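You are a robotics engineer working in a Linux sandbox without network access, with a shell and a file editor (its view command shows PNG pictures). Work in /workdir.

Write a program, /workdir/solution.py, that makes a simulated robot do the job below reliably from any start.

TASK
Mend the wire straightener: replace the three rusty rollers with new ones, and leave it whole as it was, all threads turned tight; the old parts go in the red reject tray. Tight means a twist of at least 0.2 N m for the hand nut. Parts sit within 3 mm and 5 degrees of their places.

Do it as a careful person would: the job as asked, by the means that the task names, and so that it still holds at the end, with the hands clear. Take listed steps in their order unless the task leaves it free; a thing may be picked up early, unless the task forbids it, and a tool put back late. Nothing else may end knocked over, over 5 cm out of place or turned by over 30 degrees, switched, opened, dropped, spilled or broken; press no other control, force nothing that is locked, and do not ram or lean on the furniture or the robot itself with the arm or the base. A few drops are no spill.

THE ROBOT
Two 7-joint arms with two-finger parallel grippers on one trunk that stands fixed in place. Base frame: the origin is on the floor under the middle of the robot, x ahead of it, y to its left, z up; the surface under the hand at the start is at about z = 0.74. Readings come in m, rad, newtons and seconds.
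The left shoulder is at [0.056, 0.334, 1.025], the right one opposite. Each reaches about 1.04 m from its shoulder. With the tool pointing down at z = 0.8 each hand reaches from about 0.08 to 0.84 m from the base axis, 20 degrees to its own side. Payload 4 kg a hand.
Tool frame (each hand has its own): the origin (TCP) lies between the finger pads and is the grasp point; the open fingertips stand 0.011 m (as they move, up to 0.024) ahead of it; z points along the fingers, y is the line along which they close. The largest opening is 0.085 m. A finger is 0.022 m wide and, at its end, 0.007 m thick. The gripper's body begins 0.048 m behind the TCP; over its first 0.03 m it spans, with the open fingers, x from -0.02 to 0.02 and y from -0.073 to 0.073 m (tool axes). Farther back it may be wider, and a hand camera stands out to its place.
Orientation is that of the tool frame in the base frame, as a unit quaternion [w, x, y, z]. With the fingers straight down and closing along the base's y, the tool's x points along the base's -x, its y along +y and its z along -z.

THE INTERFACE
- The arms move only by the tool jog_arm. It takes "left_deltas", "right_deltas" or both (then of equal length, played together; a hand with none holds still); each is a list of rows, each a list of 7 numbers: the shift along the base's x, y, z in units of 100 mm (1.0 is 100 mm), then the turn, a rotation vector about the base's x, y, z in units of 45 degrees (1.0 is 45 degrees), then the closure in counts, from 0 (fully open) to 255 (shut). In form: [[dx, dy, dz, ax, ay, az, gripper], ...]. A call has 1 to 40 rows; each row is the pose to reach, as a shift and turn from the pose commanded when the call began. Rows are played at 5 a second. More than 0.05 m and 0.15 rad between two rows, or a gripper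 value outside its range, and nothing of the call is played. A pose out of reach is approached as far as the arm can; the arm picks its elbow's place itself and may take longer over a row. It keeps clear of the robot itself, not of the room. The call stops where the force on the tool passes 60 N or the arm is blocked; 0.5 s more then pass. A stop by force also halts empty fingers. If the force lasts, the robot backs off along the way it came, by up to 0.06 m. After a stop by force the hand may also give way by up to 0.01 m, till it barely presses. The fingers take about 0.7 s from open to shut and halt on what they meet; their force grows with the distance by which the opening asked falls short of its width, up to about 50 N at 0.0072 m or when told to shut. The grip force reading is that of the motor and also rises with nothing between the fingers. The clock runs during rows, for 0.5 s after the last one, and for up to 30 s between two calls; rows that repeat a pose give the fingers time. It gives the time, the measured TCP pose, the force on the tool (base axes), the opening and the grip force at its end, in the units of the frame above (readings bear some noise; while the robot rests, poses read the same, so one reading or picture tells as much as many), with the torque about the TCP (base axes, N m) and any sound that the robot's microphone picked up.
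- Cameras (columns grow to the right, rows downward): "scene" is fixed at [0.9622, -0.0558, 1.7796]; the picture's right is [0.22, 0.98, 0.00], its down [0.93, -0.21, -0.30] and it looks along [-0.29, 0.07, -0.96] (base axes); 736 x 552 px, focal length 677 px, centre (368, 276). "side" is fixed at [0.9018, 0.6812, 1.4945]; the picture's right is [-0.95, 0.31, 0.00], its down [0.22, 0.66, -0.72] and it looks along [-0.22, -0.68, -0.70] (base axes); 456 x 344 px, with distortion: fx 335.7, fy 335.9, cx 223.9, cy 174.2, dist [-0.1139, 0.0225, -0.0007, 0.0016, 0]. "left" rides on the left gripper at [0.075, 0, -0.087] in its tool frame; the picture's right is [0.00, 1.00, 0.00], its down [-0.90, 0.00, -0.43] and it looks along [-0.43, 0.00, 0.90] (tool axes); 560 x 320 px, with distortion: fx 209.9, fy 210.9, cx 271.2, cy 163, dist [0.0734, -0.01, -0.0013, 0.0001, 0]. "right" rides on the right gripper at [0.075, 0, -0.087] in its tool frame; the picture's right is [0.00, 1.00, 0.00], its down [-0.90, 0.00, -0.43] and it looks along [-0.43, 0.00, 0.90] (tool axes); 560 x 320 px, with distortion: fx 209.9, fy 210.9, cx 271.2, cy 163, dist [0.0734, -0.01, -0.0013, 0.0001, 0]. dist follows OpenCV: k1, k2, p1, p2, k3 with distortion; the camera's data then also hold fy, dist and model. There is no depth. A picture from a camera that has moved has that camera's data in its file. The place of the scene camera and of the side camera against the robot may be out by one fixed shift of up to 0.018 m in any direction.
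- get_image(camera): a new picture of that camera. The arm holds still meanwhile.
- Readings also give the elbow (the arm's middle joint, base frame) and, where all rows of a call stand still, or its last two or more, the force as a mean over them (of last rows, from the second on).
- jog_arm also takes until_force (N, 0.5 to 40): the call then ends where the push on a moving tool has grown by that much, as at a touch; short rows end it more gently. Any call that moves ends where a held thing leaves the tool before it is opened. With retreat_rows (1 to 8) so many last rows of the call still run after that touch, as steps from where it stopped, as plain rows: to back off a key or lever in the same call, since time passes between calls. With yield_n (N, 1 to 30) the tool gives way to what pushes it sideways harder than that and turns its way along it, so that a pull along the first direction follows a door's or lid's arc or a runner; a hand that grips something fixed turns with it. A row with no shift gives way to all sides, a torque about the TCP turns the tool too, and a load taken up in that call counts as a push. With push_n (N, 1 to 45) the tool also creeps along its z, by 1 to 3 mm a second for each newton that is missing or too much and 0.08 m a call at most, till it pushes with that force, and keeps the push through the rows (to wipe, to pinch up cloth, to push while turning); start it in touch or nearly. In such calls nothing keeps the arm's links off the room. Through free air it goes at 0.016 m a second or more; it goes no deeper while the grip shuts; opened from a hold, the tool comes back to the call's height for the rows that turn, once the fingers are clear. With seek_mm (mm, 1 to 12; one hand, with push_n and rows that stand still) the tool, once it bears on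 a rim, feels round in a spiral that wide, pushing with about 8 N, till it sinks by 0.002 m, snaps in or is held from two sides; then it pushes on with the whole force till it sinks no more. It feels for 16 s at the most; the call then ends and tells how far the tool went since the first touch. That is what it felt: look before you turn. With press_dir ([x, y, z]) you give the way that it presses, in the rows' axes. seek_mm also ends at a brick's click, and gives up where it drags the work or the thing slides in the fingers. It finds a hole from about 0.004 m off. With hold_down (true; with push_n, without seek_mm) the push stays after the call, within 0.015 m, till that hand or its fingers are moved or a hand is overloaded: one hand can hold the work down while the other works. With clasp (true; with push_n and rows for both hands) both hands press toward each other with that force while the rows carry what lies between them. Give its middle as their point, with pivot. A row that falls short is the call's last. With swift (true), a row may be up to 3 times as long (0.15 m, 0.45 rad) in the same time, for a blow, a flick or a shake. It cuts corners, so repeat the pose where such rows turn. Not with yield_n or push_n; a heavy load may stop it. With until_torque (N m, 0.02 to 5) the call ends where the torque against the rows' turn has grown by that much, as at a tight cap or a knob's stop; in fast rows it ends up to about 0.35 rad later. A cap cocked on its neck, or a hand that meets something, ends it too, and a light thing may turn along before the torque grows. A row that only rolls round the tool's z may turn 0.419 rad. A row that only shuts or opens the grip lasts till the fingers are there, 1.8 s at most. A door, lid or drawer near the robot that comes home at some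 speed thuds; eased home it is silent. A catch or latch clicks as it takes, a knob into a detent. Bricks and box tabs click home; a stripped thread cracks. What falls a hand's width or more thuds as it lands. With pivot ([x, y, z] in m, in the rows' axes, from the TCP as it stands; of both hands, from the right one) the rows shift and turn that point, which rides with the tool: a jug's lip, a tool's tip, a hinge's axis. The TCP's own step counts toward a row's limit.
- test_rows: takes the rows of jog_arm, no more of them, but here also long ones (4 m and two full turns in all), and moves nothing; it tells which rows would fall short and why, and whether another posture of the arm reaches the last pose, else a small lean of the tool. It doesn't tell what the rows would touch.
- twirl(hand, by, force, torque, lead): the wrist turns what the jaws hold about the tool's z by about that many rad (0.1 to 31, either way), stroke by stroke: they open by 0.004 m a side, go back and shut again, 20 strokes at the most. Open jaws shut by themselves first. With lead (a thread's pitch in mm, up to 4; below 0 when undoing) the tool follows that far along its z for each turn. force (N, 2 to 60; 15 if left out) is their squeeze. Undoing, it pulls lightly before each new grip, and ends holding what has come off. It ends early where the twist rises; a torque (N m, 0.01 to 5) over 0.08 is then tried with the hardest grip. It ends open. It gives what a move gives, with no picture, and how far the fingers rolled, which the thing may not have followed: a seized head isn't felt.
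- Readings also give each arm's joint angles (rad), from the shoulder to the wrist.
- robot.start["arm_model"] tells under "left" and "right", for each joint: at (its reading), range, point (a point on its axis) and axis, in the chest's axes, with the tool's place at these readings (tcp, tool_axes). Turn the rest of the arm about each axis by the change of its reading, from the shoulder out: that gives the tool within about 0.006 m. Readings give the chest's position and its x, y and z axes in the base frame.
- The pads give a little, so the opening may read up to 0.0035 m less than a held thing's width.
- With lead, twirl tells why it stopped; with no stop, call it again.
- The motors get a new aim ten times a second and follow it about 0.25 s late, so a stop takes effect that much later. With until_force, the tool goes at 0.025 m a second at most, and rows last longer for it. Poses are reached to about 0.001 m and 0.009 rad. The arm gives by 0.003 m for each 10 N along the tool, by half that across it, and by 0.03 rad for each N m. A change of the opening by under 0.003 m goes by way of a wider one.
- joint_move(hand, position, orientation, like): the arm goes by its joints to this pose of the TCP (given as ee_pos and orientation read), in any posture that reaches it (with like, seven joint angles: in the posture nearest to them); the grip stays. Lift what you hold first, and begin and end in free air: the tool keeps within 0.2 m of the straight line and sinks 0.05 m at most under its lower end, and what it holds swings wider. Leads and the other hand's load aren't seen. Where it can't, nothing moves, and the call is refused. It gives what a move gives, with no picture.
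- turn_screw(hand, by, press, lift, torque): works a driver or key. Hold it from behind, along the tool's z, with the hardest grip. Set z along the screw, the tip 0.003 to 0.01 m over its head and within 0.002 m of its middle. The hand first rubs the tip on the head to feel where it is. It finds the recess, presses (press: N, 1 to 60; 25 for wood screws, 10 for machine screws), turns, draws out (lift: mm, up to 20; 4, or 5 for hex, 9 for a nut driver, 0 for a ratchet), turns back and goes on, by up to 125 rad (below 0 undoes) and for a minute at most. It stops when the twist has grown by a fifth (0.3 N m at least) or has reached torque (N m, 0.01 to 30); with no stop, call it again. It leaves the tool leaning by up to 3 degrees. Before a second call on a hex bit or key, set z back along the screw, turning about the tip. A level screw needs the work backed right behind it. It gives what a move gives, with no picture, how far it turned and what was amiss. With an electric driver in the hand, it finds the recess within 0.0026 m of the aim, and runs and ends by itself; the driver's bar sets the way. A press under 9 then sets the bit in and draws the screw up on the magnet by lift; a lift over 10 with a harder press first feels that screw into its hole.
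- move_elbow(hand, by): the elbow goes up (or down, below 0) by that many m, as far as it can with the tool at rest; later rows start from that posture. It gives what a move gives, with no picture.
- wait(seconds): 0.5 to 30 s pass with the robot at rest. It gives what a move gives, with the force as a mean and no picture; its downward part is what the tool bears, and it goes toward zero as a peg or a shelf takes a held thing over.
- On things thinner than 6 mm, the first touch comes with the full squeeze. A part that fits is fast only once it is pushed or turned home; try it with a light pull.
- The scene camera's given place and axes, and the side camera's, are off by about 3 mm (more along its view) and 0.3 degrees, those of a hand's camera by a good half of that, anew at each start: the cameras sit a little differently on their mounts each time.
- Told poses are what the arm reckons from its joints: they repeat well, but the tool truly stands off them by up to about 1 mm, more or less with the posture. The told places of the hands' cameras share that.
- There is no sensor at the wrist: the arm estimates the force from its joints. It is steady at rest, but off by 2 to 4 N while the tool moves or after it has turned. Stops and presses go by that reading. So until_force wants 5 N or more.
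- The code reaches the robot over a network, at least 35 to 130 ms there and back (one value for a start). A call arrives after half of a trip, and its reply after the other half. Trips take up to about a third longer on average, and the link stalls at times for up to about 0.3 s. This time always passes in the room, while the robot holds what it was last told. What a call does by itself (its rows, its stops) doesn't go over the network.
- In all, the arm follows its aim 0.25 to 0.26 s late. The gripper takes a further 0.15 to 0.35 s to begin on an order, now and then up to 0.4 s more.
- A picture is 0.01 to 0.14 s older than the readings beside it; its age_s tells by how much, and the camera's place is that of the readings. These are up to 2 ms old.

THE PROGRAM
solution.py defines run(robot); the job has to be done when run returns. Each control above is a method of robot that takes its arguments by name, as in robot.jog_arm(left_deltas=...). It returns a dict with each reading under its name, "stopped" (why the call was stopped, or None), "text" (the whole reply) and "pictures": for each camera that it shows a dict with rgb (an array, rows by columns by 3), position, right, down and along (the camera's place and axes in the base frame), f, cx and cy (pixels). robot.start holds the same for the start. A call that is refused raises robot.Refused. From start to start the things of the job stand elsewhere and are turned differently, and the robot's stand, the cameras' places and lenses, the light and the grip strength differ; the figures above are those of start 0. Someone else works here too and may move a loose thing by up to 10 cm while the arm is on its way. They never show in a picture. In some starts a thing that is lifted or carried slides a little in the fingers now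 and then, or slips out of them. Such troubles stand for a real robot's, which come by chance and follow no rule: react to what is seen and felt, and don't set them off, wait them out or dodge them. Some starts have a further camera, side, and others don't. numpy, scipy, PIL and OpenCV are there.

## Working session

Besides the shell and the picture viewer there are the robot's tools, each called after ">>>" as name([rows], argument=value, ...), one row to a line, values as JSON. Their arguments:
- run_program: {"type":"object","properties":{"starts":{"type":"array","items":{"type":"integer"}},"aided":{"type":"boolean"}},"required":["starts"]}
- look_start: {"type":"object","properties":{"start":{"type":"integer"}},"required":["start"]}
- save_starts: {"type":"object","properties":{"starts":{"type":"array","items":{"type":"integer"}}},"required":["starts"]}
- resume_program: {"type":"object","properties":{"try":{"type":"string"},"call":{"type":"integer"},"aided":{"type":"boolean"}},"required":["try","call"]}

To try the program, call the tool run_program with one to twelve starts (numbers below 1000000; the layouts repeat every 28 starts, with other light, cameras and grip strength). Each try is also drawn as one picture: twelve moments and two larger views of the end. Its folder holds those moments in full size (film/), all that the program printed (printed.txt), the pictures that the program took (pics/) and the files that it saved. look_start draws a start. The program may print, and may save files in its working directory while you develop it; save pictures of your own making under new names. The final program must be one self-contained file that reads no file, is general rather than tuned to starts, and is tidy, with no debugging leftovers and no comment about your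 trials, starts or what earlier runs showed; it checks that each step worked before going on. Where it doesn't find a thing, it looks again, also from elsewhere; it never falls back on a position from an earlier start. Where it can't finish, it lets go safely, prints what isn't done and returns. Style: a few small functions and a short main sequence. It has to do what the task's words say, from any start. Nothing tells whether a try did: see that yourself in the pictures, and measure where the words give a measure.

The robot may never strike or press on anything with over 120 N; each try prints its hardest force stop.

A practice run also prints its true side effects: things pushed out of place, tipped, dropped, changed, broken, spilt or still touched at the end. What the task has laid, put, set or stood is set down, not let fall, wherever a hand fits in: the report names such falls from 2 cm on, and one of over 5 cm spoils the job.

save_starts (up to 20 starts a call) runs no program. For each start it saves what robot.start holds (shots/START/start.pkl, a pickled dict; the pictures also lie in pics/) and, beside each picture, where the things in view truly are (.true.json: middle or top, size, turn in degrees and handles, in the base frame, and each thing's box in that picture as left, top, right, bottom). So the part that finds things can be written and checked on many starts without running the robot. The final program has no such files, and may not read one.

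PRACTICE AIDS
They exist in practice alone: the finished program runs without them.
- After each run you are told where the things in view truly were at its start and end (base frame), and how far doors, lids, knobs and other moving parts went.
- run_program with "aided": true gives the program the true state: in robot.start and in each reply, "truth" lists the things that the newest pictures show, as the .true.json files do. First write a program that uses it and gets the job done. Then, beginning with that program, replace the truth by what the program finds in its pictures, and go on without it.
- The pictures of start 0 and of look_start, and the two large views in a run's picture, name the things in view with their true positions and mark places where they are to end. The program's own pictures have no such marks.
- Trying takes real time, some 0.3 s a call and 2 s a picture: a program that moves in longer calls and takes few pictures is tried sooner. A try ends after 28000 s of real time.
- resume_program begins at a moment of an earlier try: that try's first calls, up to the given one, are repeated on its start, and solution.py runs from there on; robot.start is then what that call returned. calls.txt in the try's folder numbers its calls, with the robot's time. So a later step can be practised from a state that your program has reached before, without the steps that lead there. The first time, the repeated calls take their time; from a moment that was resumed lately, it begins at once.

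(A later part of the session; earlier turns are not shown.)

```bash
cd /workdir; mkdir -p dev; cat > dev/lib0.py <<'E'
import numpy as np, pickle, time
from scipy.spatial.transform import Rotation as Rot
np.set_printoptions(precision=4,suppress=True,linewidth=200)
def tool(h,l=0.):
    d=np.array([np.cos(h),np.sin(h),0]);ez=np.array([0,0,1.])
    z=-np.cos(l)*ez+np.sin(l)*d;x=np.cos(l)*d+np.sin(l)*ez
    return np.column_stack([x,np.cross(z,x),z])
class Arm:
    def __init__(s,robot,name,h=None,l=0.,g=0):
        s.r=robot;s.n=name;s.last=robot.start;s.g=g
        s.h=h if h is not None else (-np.pi if name=='left' else np.pi);s.l=l
    @property
    def p(s):return np.array(s.last[s.n+'_ee_pos'])
    @property
    def R(s):
        w,x,y,z=s.last[s.n+'_orientation'];return Rot.from_quat([x,y,z,w]).as_matrix()
    def v(s,k):return np.array(s.last[s.n+'_'+k])
    def jog(s,rows,**kw):
        s.last=s.r.jog_arm(**{s.n+'_deltas':[[float(x) for x in r] for r in rows]},**kw);return s.last['stopped']
    def go(s,p,h=None,l=None,step=0.04,**kw):
        p=np.array(p,float);h=s.h if h is None else h;l=s.l if l is None else l
        p0=s.p;n=int(max(np.linalg.norm(p-p0)/step,np.hypot(h-s.h,l-s.l)/0.12))+1
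        ps=[(p0+(p-p0)*t,tool(s.h+(h-s.h)*t,s.l+(l-s.l)*t)) for t in np.arange(1,n+1)/n]
        s.h,s.l=h,l
        for i in range(0,n,24):
            st=s.jog([[*(q-s.p)*10,*Rot.from_matrix(R@s.R.T).as_rotvec()/(np.pi/4),s.g] for q,R in ps[i:i+24]],**kw)
            if st:break
        s.show('go err %s %s'%(np.round((s.p-p)*1000,1),np.round(Rot.from_matrix(s.R@tool(h,l).T).as_rotvec(),3)))
        return st
    def grip(s,g):
        s.g=g;s.jog([[0,0,0,0,0,0,g]]);s.show('grip %d'%g)
    def show(s,t):
        print('%.1f'%s.last['clock'],s.n,t,'p',s.p,'F',s.v('force'),'T',s.v('ft_torque'),'w',s.v('gripper_width'),s.v('gripper_force'),'q',np.round(s.v('joint angles'),2),s.last['stopped'])
    def pic(s,cam=None):
        r=s.r.get_image(camera=cam or s.n);PICS.append(r);pickle.dump(PICS,open('pics.pkl','wb'));return r
PICS=[]
def things(r,name):return [t for t in r['truth'] if t['name']==name]
E
cat > dev/e1.py <<'E'
def run(robot):
    print(type(robot.start['truth']), str(robot.start['truth'])[:300])
    L=Arm(robot,'left');Rr=Arm(robot,'right')
    c=np.array([0.604,0.111,0]);a=np.radians(-81);ex=np.array([np.cos(a),np.sin(a),0]);ey=np.array([-np.sin(a),np.cos(a),0]);ez=np.array([0,0,1.])
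    L.go(L.p*[1,1,0]+[0,0,1.1]);print(L.last['text']);print(L.last.keys(),L.last['pictures'].keys())
    Rr.go(Rr.p*[1,1,0]+[0,0,1.1])
    Rr.go([0.35,-0.55,1.1],0.)
    L.go([0.35,0.6,1.1],0.)
    L.pic('scene');L.pic('side')
    for g in (50,100,150,200,230,255,0):L.grip(g)
    h=a+np.pi/2
    L.go(c+ez*0.95,h);L.pic()
    L.go(c+ez*0.87,h);L.pic()
    n=c-0.145*ex
    L.go(n+ez*0.85,h);L.pic();L.pic('side');L.pic('scene')
    Rr.go([0.55,-0.2,0.95],np.pi/2,0.)
    Rr.go([0.57,-0.02,0.87],np.pi/2,1.4);Rr.pic()
    L.grip(120);Rr.pic()
    L.go(n+ez*0.828,h);L.pic();Rr.pic()
    L.grip(255);L.pic()
    for i in range(8):
        L.jog([[0,0,0,0,0,0.1,255]]);L.show('turn')
    L.grip(150)
    for i in range(4):
        t=time.time()
        L.last=robot.twirl(hand='left',by=-6.28,force=30,lead=-1.5);L.show('twirl');print(L.last['text'][:300],'...',L.last['text'][-400:],time.time()-t)
        L.pic()
E
cat dev/lib0.py dev/e1.py > solution.py
```

```text
(no output)
```

>>> run_program(starts=[27], aided=true)

```text
start 27: the program ran to its end; ended at 205 s after 50 calls; force stops 0; side effects: none; picture: runs/003_start27/film.png
truly, at the start (base frame, m): straightener body middle [0.604, 0.111, 0.775], turned -81.0 degrees; grooved roller middle [0.608, 0.206, 0.773], turned -81.0 degrees; grooved roller middle [0.814, 0.286, 0.749], turned 14.0 degrees; grooved roller middle [0.722, 0.162, 0.749], turned 103.0 degrees; grooved roller middle [0.584, 0.108, 0.773], turned -81.0 degrees; grooved roller middle [0.628, 0.084, 0.773], turned -81.0 degrees; grooved roller middle [0.594, 0.047, 0.773], turned -81.0 degrees; grooved roller middle [0.652, 0.38, 0.759], turned -12.0 degrees; long keeper bar middle [0.623, 0.114, 0.788], turned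 -81.0 degrees; short keeper bar middle [0.584, 0.108, 0.788], turned -81.0 degrees; roller guard middle [0.604, 0.111, 0.809], turned -81.0 degrees; hand nut middle [0.58, 0.254, 0.808], turned -81.0 degrees; hand nut middle [0.627, -0.032, 0.808], turned -81.0 degrees; rusty roller middle [0.574, 0.169, 0.773], turned -81.0 degrees; rusty roller middle [0.618, 0.145, 0.773], turned -81.0 degrees; rusty roller middle [0.638, 0.023, 0.773], turned -81.0 degrees
truly, at the end (base frame, m): straightener body middle [0.604, 0.111, 0.775], turned -81.0 degrees; grooved roller middle [0.608, 0.206, 0.773], turned -81.0 degrees; grooved roller middle [0.814, 0.286, 0.749], turned 14.0 degrees; grooved roller middle [0.722, 0.162, 0.749], turned 103.0 degrees; grooved roller middle [0.584, 0.108, 0.773], turned -81.0 degrees; grooved roller middle [0.628, 0.084, 0.773], turned -81.0 degrees; grooved roller middle [0.594, 0.047, 0.773], turned -81.0 degrees; grooved roller middle [0.652, 0.38, 0.759], turned -12.0 degrees; long keeper bar middle [0.623, 0.114, 0.788], turned -81.0 degrees; short keeper bar middle [0.584, 0.108, 0.788], turned -81.0 degrees; roller guard middle [0.604, 0.111, 0.809], turned -81.0 degrees; hand nut middle [0.58, 0.254, 0.813], turned -45.0 degrees; hand nut middle [0.627, -0.032, 0.808], turned -81.0 degrees; rusty roller middle [0.574, 0.169, 0.773], turned -81.0 degrees; rusty roller middle [0.618, 0.145, 0.773], turned -81.0 degrees; rusty roller middle [0.638, 0.023, 0.773], turned -81.0 degrees
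2.03  1.53  0.96  1.22 -1.62] None
clock: 127.2
left_ee_pos: [0.5807, 0.2545, 0.8311]
left_orientation: [-0.008, 0.924, 0.382, 0.0]
left_force: [3.0, -0.7, 1.6]
left_mean force: [2.82, -0.63, 1.43]
left_ft_torque: [-0.4, 0.47, 0.21]
left_gripper_width: 0.0408
left_gripper_force: 0.1
left_joint angles: [2.693, -1.023, 2.033, 1.531, 0. ... t_force: [0.3, 0.9, -1.3]
right_mean force: [0.18, 0.72, -0.95]
right_ft_torque: [0.33, 0.43, 0.79]
right_gripper_width: 0.0852
right_gripper_force: 0.1
right_joint angles: [-0.534, 1.461, -1.035, 1.564, -0.567, 0.672, 2.231]
right_elbow: [0.4152, -0.5499, 1.076]
chest position: [0.0, -0.0001, 1.0249]
chest axes: [[1.0, 0.0, 0.0], [0.0, 1.0, 0.0], [0.0, 0.0, 1.0]]
fingers rolled: -6.283
strokes: 4 138.97503995895386
166.3 left twirl p [0.5809 0.2546 0.8324] F [2.8 0.3 1.4] T [-0.39  0.54  0.14] w 0.0408 0.1 q [ 2.69 -1.04  2.    1.52  0.98  1.25 -1.63] None
clock: 166.3
left_ee_pos: [0.5809, 0.2546, 0.8324]
left_orientation: [-0.009, 0.924, 0.382, -0.004]
left_force: [2.8, 0.3, 1.4]
left_mean force: [2.81, 0.31, 1.57]
left_ft_torque: [-0.39, 0.54, 0.14]
left_gripper_width: 0.0408
left_gripper_force: 0.1
left_joint angles: [2.686, -1.044, 2.0, 1.52, 0.9 ... t_force: [1.2, 0.0, -0.4]
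right_mean force: [0.96, -0.52, -0.68]
right_ft_torque: [0.2, 0.35, 0.75]
right_gripper_width: 0.0852
right_gripper_force: 0.2
right_joint angles: [-0.534, 1.461, -1.037, 1.564, -0.567, 0.672, 2.229]
right_elbow: [0.4152, -0.5499, 1.076]
chest position: [0.0, -0.0001, 1.0249]
chest axes: [[1.0, 0.0, 0.0], [0.0, 1.0, 0.0], [0.0, 0.0, 1.0]]
fingers rolled: -6.283
strokes: 4 121.8535385131836
205.0 left twirl p [0.5808 0.2545 0.834 ] F [ 2.7 -0.5  1.5] T [-0.5   0.44  0.03] w 0.0408 0.0 q [ 2.68 -1.05  1.98  1.52  0.99  1.26 -1.62] None
clock: 205.0
left_ee_pos: [0.5808, 0.2545, 0.834]
left_orientation: [-0.008, 0.926, 0.378, -0.007]
left_force: [2.7, -0.5, 1.5]
left_mean force: [2.92, -0.51, 1.15]
left_ft_torque: [-0.5, 0.44, 0.03]
left_gripper_width: 0.0408
left_gripper_force: 0.0
left_joint angles: [2.681, -1.051, 1.984, 1.515,  ... t_force: [1.3, -1.0, 0.0]
right_mean force: [1.51, -1.26, 0.15]
right_ft_torque: [0.29, 0.32, 0.67]
right_gripper_width: 0.0852
right_gripper_force: 0.0
right_joint angles: [-0.534, 1.463, -1.037, 1.564, -0.565, 0.672, 2.229]
right_elbow: [0.4152, -0.5499, 1.076]
chest position: [0.0, -0.0001, 1.0249]
chest axes: [[1.0, 0.0, 0.0], [0.0, 1.0, 0.0], [0.0, 0.0, 1.0]]
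fingers rolled: -6.283
strokes: 4 142.80535745620728
```

```bash
cd /workdir; ls runs/003_start27 runs/003_start27/pics; grep -v '^right_\|^chest' runs/003_start27/printed.txt | head -75 | cut -c1-260; cat runs/003_start27/calls.txt | head -20
```

```text
runs/003_start27:
calls.txt
film
film.png
pics
pics.pkl
printed.txt
solution.py

runs/003_start27/pics:
000_left.json
000_left.png
000_right.json
000_right.png
000_scene.json
000_scene.png
000_side.json
000_side.png
009_scene.json
009_scene.png
010_side.json
010_side.png
021_left.json
021_left.png
023_left.json
023_left.png
025_left.json
025_left.png
026_side.json
026_side.png
027_scene.json
027_scene.png
031_right.json
031_right.png
033_right.json
033_right.png
035_left.json
035_left.png
036_right.json
036_right.png
038_left.json
038_left.png
052_left.json
052_left.png
055_left.json
055_left.png
058_left.json
058_left.png
061_left.json
061_left.png
<class 'list'> [{'name': 'straightener body', 'centre': [0.604, 0.111, 0.775], 'size': [0.32, 0.1, 0.071], 'yaw': -81.0, 'tilt': 0, 'foot_top_z': [0.74, 0.811]}, {'name': 'grooved roller', 'centre': [0.608, 0.206, 0.773], 'size': [0.044, 0.044, 0.018], 'yaw': 
1.3 left go err [-0.3  0.5  0. ] [ 0.  0. -0.] p [0.4587 0.2918 1.1   ] F [ 0.1 -3.6 -0.8] T [ 0.41 -0.02 -0.1 ] w 0.0852 0.0 q [ 2.34 -0.75  1.35  1.48  0.75  1.79  2.28] None
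clock: 1.3
left_ee_pos: [0.4587, 0.2918, 1.1]
left_orientation: [0.0, 0.0, 1.0, 0.0]
left_force: [0.1, -3.6, -0.8]
left_ft_torque: [0.41, -0.02, -0.1]
left_gripper_width: 0.0852
left_gripper_force: 0.0
left_joint angles: [2.335, -0.75, 1.351, 1.475, 0.752, 1.791, 2.281]
left_elbow: [0.263, 0.527, 1.3369]
left joints allow a turn about the tool's z of: [0.873, -6.109]
dict_keys(['stopped', 'text', 'clock', 'left_ee_pos', 'left_orientation', 'left_force', 'left_ft_torque', 'left_gripper_width', 'left_gripper_force', 'left_joint angles', 'left_elbow', 'right_ee_pos', 'right_orientation', 'right_force', 'right_ft_torque', 'rig
2.2 right go err [0.2 0.  0.5] [ 0.002 -0.    -0.002] p [ 0.4501 -0.0951  1.1005] F [ 1.3  0.4 -2.2] T [ 0.04  0.23 -0.01] w 0.0852 0.1 q [ 0.2   0.39 -0.53  1.25  0.19  1.55  2.44] None
8.7 right go err [-0.3 -0.1  0.1] [ 0.     0.002 -0.004] p [ 0.3497 -0.5501  1.1001] F [3.7 2.2 1.6] T [0.05 0.83 0.59] w 0.0852 0.1 q [-0.47  0.12  0.21  1.56 -0.02  1.47  0.68] None
15.2 left go err [ 0.3 -0.2 -1.1] [0.002 0.    0.004] p [0.3503 0.5998 1.0989] F [ 3.5 -1.   1.8] T [-0.14  0.45  0.18] w 0.0852 0.1 q [ 1.5  -0.34  1.96  1.49  0.32  1.52  0.45] None
16.4 left grip 50 p [0.3501 0.5999 1.0989] F [ 3.3 -1.1  0.8] T [-0.13  0.37  0.28] w 0.0684 0.1 q [ 1.5  -0.34  1.95  1.49  0.32  1.52  0.45] None
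17.6 left grip 100 p [0.3501 0.5999 1.0988] F [ 3.6 -0.9  1. ] T [-0.19  0.44  0.29] w 0.0524 0.0 q [ 1.5  -0.34  1.95  1.49  0.32  1.52  0.45] None
18.7 left grip 150 p [0.3501 0.5998 1.0989] F [ 3.4 -1.   1.3] T [-0.21  0.4   0.29] w 0.0352 0.0 q [ 1.5  -0.34  1.95  1.49  0.32  1.52  0.45] None
19.8 left grip 200 p [0.3501 0.5999 1.0988] F [ 3.4 -0.9  1.5] T [-0.26  0.46  0.28] w 0.0185 0.0 q [ 1.5  -0.34  1.95  1.49  0.32  1.52  0.45] None
21.0 left grip 230 p [0.3501 0.5999 1.0989] F [ 3.3 -0.8  1.5] T [-0.26  0.44  0.24] w 0.0088 0.0 q [ 1.5  -0.34  1.95  1.49  0.32  1.52  0.45] None
22.1 left grip 255 p [0.3501 0.5999 1.0989] F [ 3.1 -0.6  1.3] T [-0.3   0.43  0.27] w 0.0 34.2 q [ 1.5  -0.34  1.95  1.49  0.32  1.52  0.45] None
23.9 left grip 0 p [0.3501 0.5998 1.0989] F [ 3.2 -0.2  1.3] T [-0.37  0.43  0.16] w 0.0852 0.0 q [ 1.5  -0.34  1.95  1.49  0.32  1.52  0.45] None
27.5 left go err [-0.4 -0.6 -0.5] [-0.004  0.004 -0.001] p [0.6036 0.1104 0.9495] F [1.8 0.9 3.1] T [-0.51  0.31  0.17] w 0.0852 0.0 q [ 3.06 -0.92  2.1   1.11  0.75  1.48 -0.96] None
28.5 left go err [0.1 0.5 1.8] [ 0.004 -0.002  0.001] p [0.6041 0.1115 0.8718] F [ 1.9 -1.7  1.7] T [-0.14  0.35  0.18] w 0.0852 0.1 q [ 3.05 -1.    2.14  1.24  0.83  1.31 -1.03] None
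29.9 left go err [-0.9 -0.4 -0.5] [-0.006 -0.002 -0.003] p [0.5804 0.2538 0.8495] F [ 3.1 -1.8  2.8] T [-0.15  0.5   0.13] w 0.0852 0.0 q [ 2.7  -0.94  2.11  1.53  0.85  1.16 -0.91] None
34.1 right go err [ 0.  -0.4 -0.3] [-0.003 -0.006  0.   ] p [ 0.55   -0.2004  0.9497] F [ 2.1  0.5 -0.7] T [-0.06  0.61  0.44] w 0.0852 0.1 q [ 0.09  0.56 -0.28  1.43  0.16  1.16  1.18] None
37.8 right go err [0.  1.1 0.5] [ 0.002 -0.003  0.003] p [ 0.57   -0.0189  0.8705] F [ 0.8 -0.3  1.8] T [-0.09  0.27  0.71] w 0.0852 0.0 q [-0.53  1.46 -1.03  1.56 -0.57  0.67  2.23] None
39.2 left grip 120 p [0.5808 0.2539 0.8492] F [ 1.5 -1.5  1.6] T [-0.13  0.12  0.11] w 0.0452 0.1 q [ 2.71 -0.94  2.12  1.52  0.85  1.17 -0.91] None
40.0 left go err [ 0.7  0.1 -0.7] [-0.002 -0.    -0.003] p [0.582  0.2543 0.8273] F [2.5 0.  0.5] T [-0.23  0.49  0.15] w 0.0452 0.0 q [ 2.72 -0.97  2.14  1.54  0.88  1.13 -0.93] None
42.0 left grip 255 p [0.582  0.255  0.8283] F [1.9 0.8 1.9] T [-0.16  0.32  0.12] w 0.0268 41.8 q [ 2.71 -0.97  2.14  1.54  0.88  1.13 -0.93] None
42.8 left turn p [0.5819 0.2551 0.8283] F [0.4 0.6 2. ] T [-0.2   0.29  0.2 ] w 0.0268 41.8 q [ 2.72 -0.96  2.15  1.54  0.87  1.12 -1.  ] None
43.5 left turn p [0.5819 0.2552 0.8283] F [1.7 1.1 3.6] T [-0.26  0.09  0.15] w 0.0268 42.1 q [ 2.73 -0.96  2.17  1.54  0.85  1.11 -1.07] None
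44.2 left turn p [0.5819 0.2553 0.8283] F [1.5 0.2 2.6] T [-0.12  0.3   0.02] w 0.0268 41.6 q [ 2.73 -0.95  2.18  1.54  0.84  1.1  -1.14] None
45.0 left turn p [0.5818 0.2554 0.8283] F [2.  1.3 2.5] T [-0.17  0.31  0.12] w 0.0268 42.1 q [ 2.74 -0.94  2.2   1.54  0.83  1.1  -1.21] None
45.7 left turn p [0.5818 0.2555 0.8283] F [ 2.5 -0.6  4.9] T [0.12 0.33 0.03] w 0.0268 42.2 q [ 2.74 -0.93  2.22  1.54  0.81  1.09 -1.28] None
46.5 left turn p [0.5816 0.2555 0.8283] F [2.6 0.6 5.6] T [0.01 0.35 0.08] w 0.0268 41.5 q [ 2.76 -0.92  2.25  1.54  0.78  1.07 -1.33] None
47.2 left turn p [0.5815 0.2556 0.8283] F [3.8 3.1 4.3] T [-0.53  0.72  0.17] w 0.0268 42.1 q [ 2.76 -0.91  2.27  1.54  0.77  1.06 -1.41] None
48.0 left turn p [0.5814 0.2557 0.8284] F [0.1 3.1 4.9] T [-0.45  0.28  0.01] w 0.0268 42.4 q [ 2.77 -0.9   2.28  1.54  0.75  1.05 -1.48] None
49.5 left grip 150 p [0.5814 0.2556 0.8283] F [ 2.4 -1.2  1.4] T [-0.25  0.46  0.07] w 0.0348 0.1 q [ 2.77 -0.9   2.28  1.54  0.75  1.05 -1.48] None
88.3 left twirl p [0.5806 0.2547 0.8299] F [1.2 0.1 1.3] T [-0.44  0.24  0.02] w 0.0408 0.1 q [ 2.71 -0.98  2.1   1.54  0.91  1.16 -1.58] None
clock: 88.3
left_ee_pos: [0.5806, 0.2547, 0.8299]
left_orientation: [-0.004, 0.924, 0.383, 0.001]
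left_force: [1.2, 0.1, 1.3]
left_mean force: [1.33, 0.24, 1.51]
left_ft_torque: [-0.44, 0.24, 0.02]
left_gripper_width: 0.0408
left_gripper_force: 0.1
left_joint angles: [2.709, -0.984, 2.103, 1.539, 0. ... ght_force: [1.6, 0.5, 1.0]
fingers rolled: -6.283
strokes: 4 152.26364827156067
127.2 left twirl p [0.5807 0.2545 0.8311] F [ 3.  -0.7  1.6] T [-0.4   0.47  0.21] w 0.0408 0.1 q [ 2.69 -1.02  2.03  1.53  0.96  1.22 -1.62] None
clock: 127.2
left_ee_pos: [0.5807, 0.2545, 0.8311]
left_orientation: [-0.008, 0.924, 0.382, 0.0]
left_force: [3.0, -0.7, 1.6]
left_mean force: [2.82, -0.63, 1.43]
left_ft_torque: [-0.4, 0.47, 0.21]
left_gripper_width: 0.0408
left_gripper_force: 0.1
left_joint angles: [2.693, -1.023, 2.033, 1.531, 0. ... t_force: [0.3, 0.9, -1.3]
fingers rolled: -6.283
strokes: 4 138.97503995895386
166.3 left twirl p [0.5809 0.2546 0.8324] F [2.8 0.3 1.4] T [-0.39  0.54  0.14] w 0.0408 0.1 q [ 2.69 -1.04  2.    1.52  0.98  1.25 -1.63] None
clock: 166.3
left_ee_pos: [0.5809, 0.2546, 0.8324]
left_orientation: [-0.009, 0.924, 0.382, -0.004]
left_force: [2.8, 0.3, 1.4]
left_mean force: [2.81, 0.31, 1.57]
left_ft_torque: [-0.39, 0.54, 0.14]
left_gripper_width: 0.0408
left_gripper_force: 0.1
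left_joint angles: [2.686, -1.044, 2.0, 1.52, 0.9 ... t_force: [1.2, 0.0, -0.4]
fingers rolled: -6.283
1 1.3 s jog_arm
2 2.2 s jog_arm
3 7.5 s jog_arm
4 8.7 s jog_arm
5 14.0 s jog_arm
6 15.2 s jog_arm
7 15.2 s get_image
8 15.3 s get_image
9 16.4 s jog_arm
10 17.6 s jog_arm
11 18.7 s jog_arm
12 19.8 s jog_arm
13 21.0 s jog_arm
14 22.1 s jog_arm
15 23.9 s jog_arm
16 27.5 s jog_arm
17 27.5 s get_image
18 28.5 s jog_arm
19 28.5 s get_image
20 29.9 s jog_arm
```

```bash
cd /workdir; cat > dev/mont.py <<'E'
import sys
from PIL import Image
# usage: mont.py out cols scale files... (file may be name:l,t,r,b)
out,cols,sc=sys.argv[1],int(sys.argv[2]),float(sys.argv[3]);ims=[]
for f in sys.argv[4:]:
    n,*c=f.split(':');im=Image.open(n).convert('RGB')
    if c:im=im.crop(tuple(map(int,c[0].split(','))))
    ims.append(im.resize((int(im.width*sc),int(im.height*sc)),Image.BICUBIC))
w=max(i.width for i in ims);h=max(i.height for i in ims)
W=Image.new('RGB',(w*cols,h*-(-len(ims)//cols)))
for k,i in enumerate(ims):W.paste(i,(w*(k%cols),h*(k//cols)))
W.save(out)
E
P=runs/003_start27/pics; python3 dev/mont.py v/a.png 2 1.7 $P/021_left.png $P/023_left.png $P/025_left.png $P/038_left.png $P/031_right.png $P/036_right.png; python3 dev/mont.py v/b.png 2 1.3 $P/026_side.png $P/027_scene.png
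```

```text
(no output)
```

View /workdir/v/a.png

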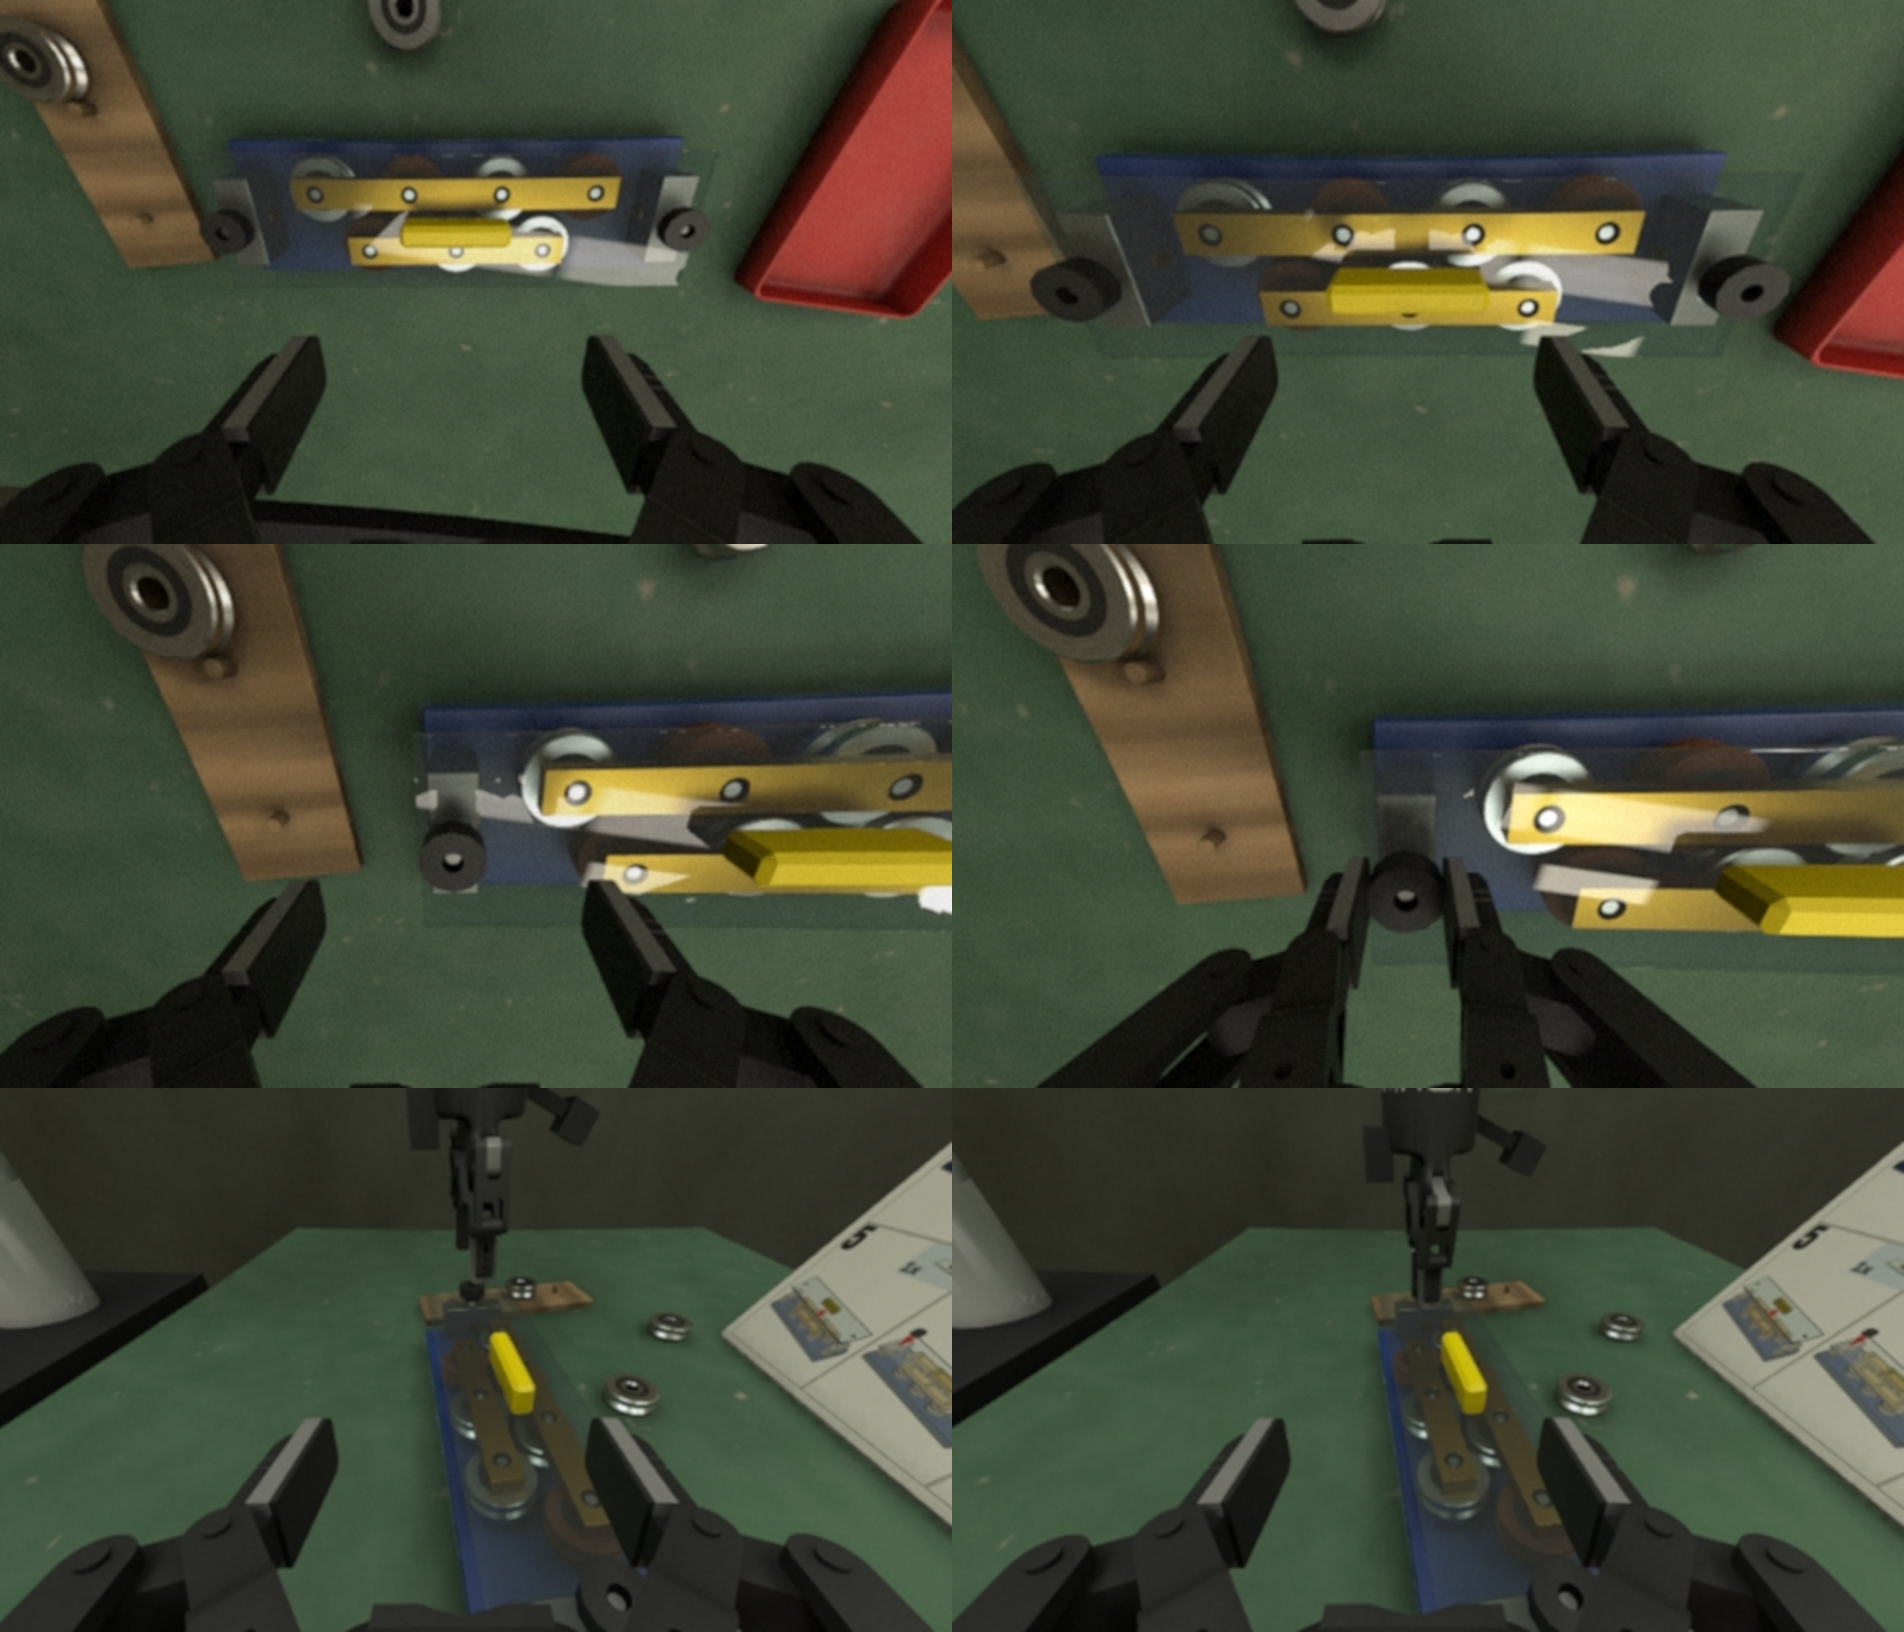

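View /workdir/v/b.png

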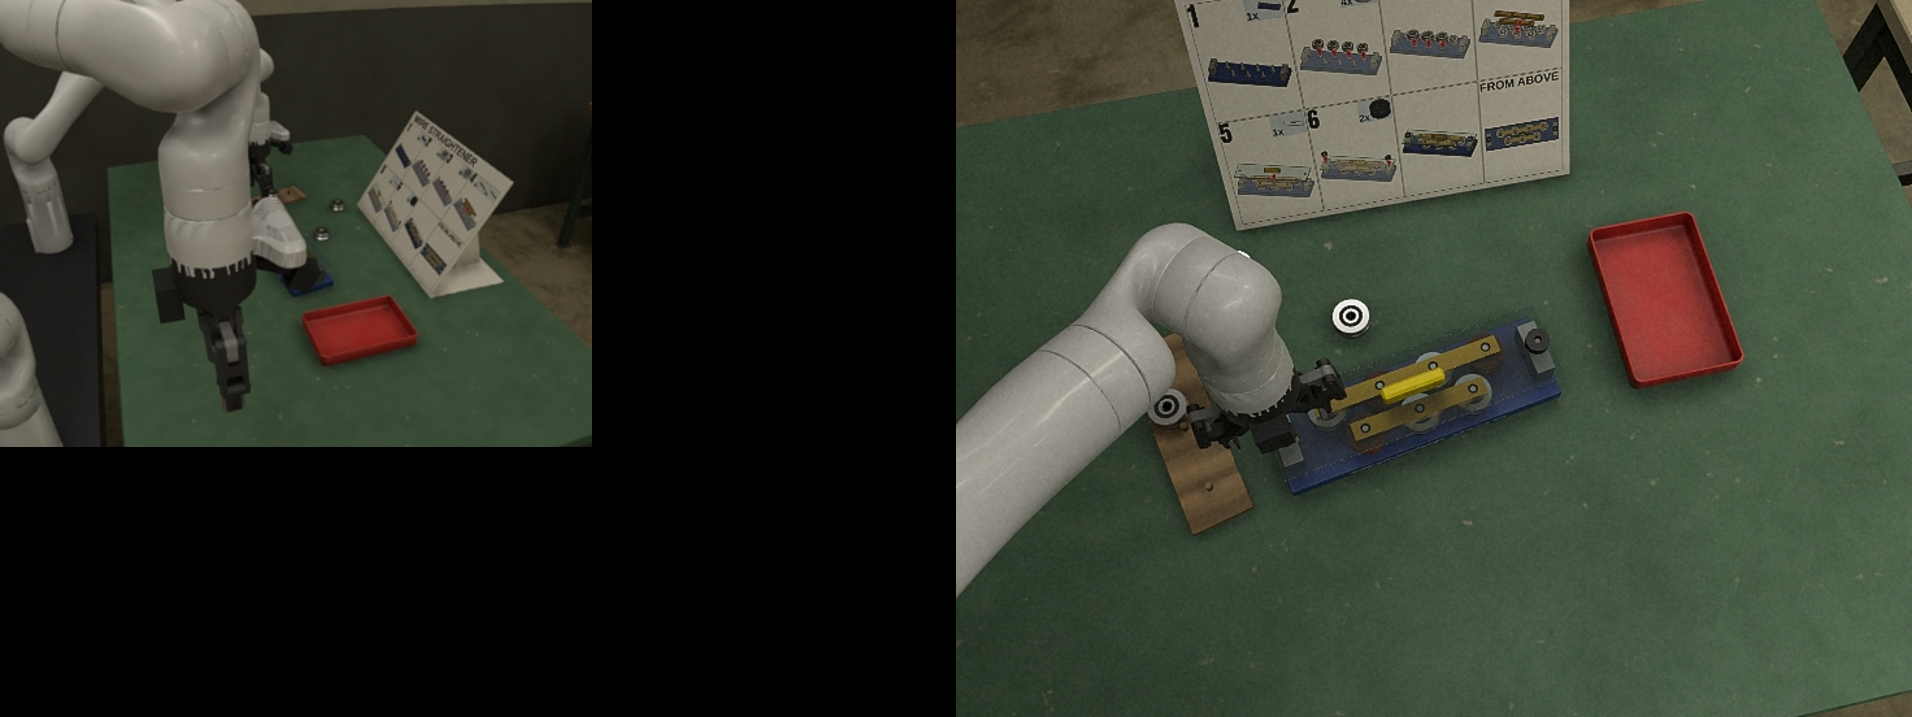

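```bash
cd /workdir; cat > dev/e2.py <<'E'
def run(robot):
    print('T0',time.time())
    L=Arm(robot,'left');Rr=Arm(robot,'right')
    L.show('start');Rr.show('start')
    rows=lambda a:[[0,0,(1.12-a.p[2])*10*t,0,0,0,0] for t in (1/3,2/3,1)]
    L.last=Rr.last=robot.jog_arm(left_deltas=rows(L),right_deltas=rows(Rr))
    for a,sg in ((L,1),(Rr,-1)):
        x,y,z,w=Rot.from_matrix(tool(-sg*0.5,0.6)).as_quat()
        try:
            a.last=robot.joint_move(hand=a.n,position=[0.55,sg*0.5,1.1],orientation=[w,x,y,z],like=[-0.7,0.2,0,1.5,0,1.,0.9]);a.show('jm')
        except robot.Refused as e:print('refused',e)
    L.pic('scene');L.pic();Rr.pic()
    print('T1',time.time())
E
cat dev/lib0.py dev/e2.py > solution.py
```

```text
(no output)
```

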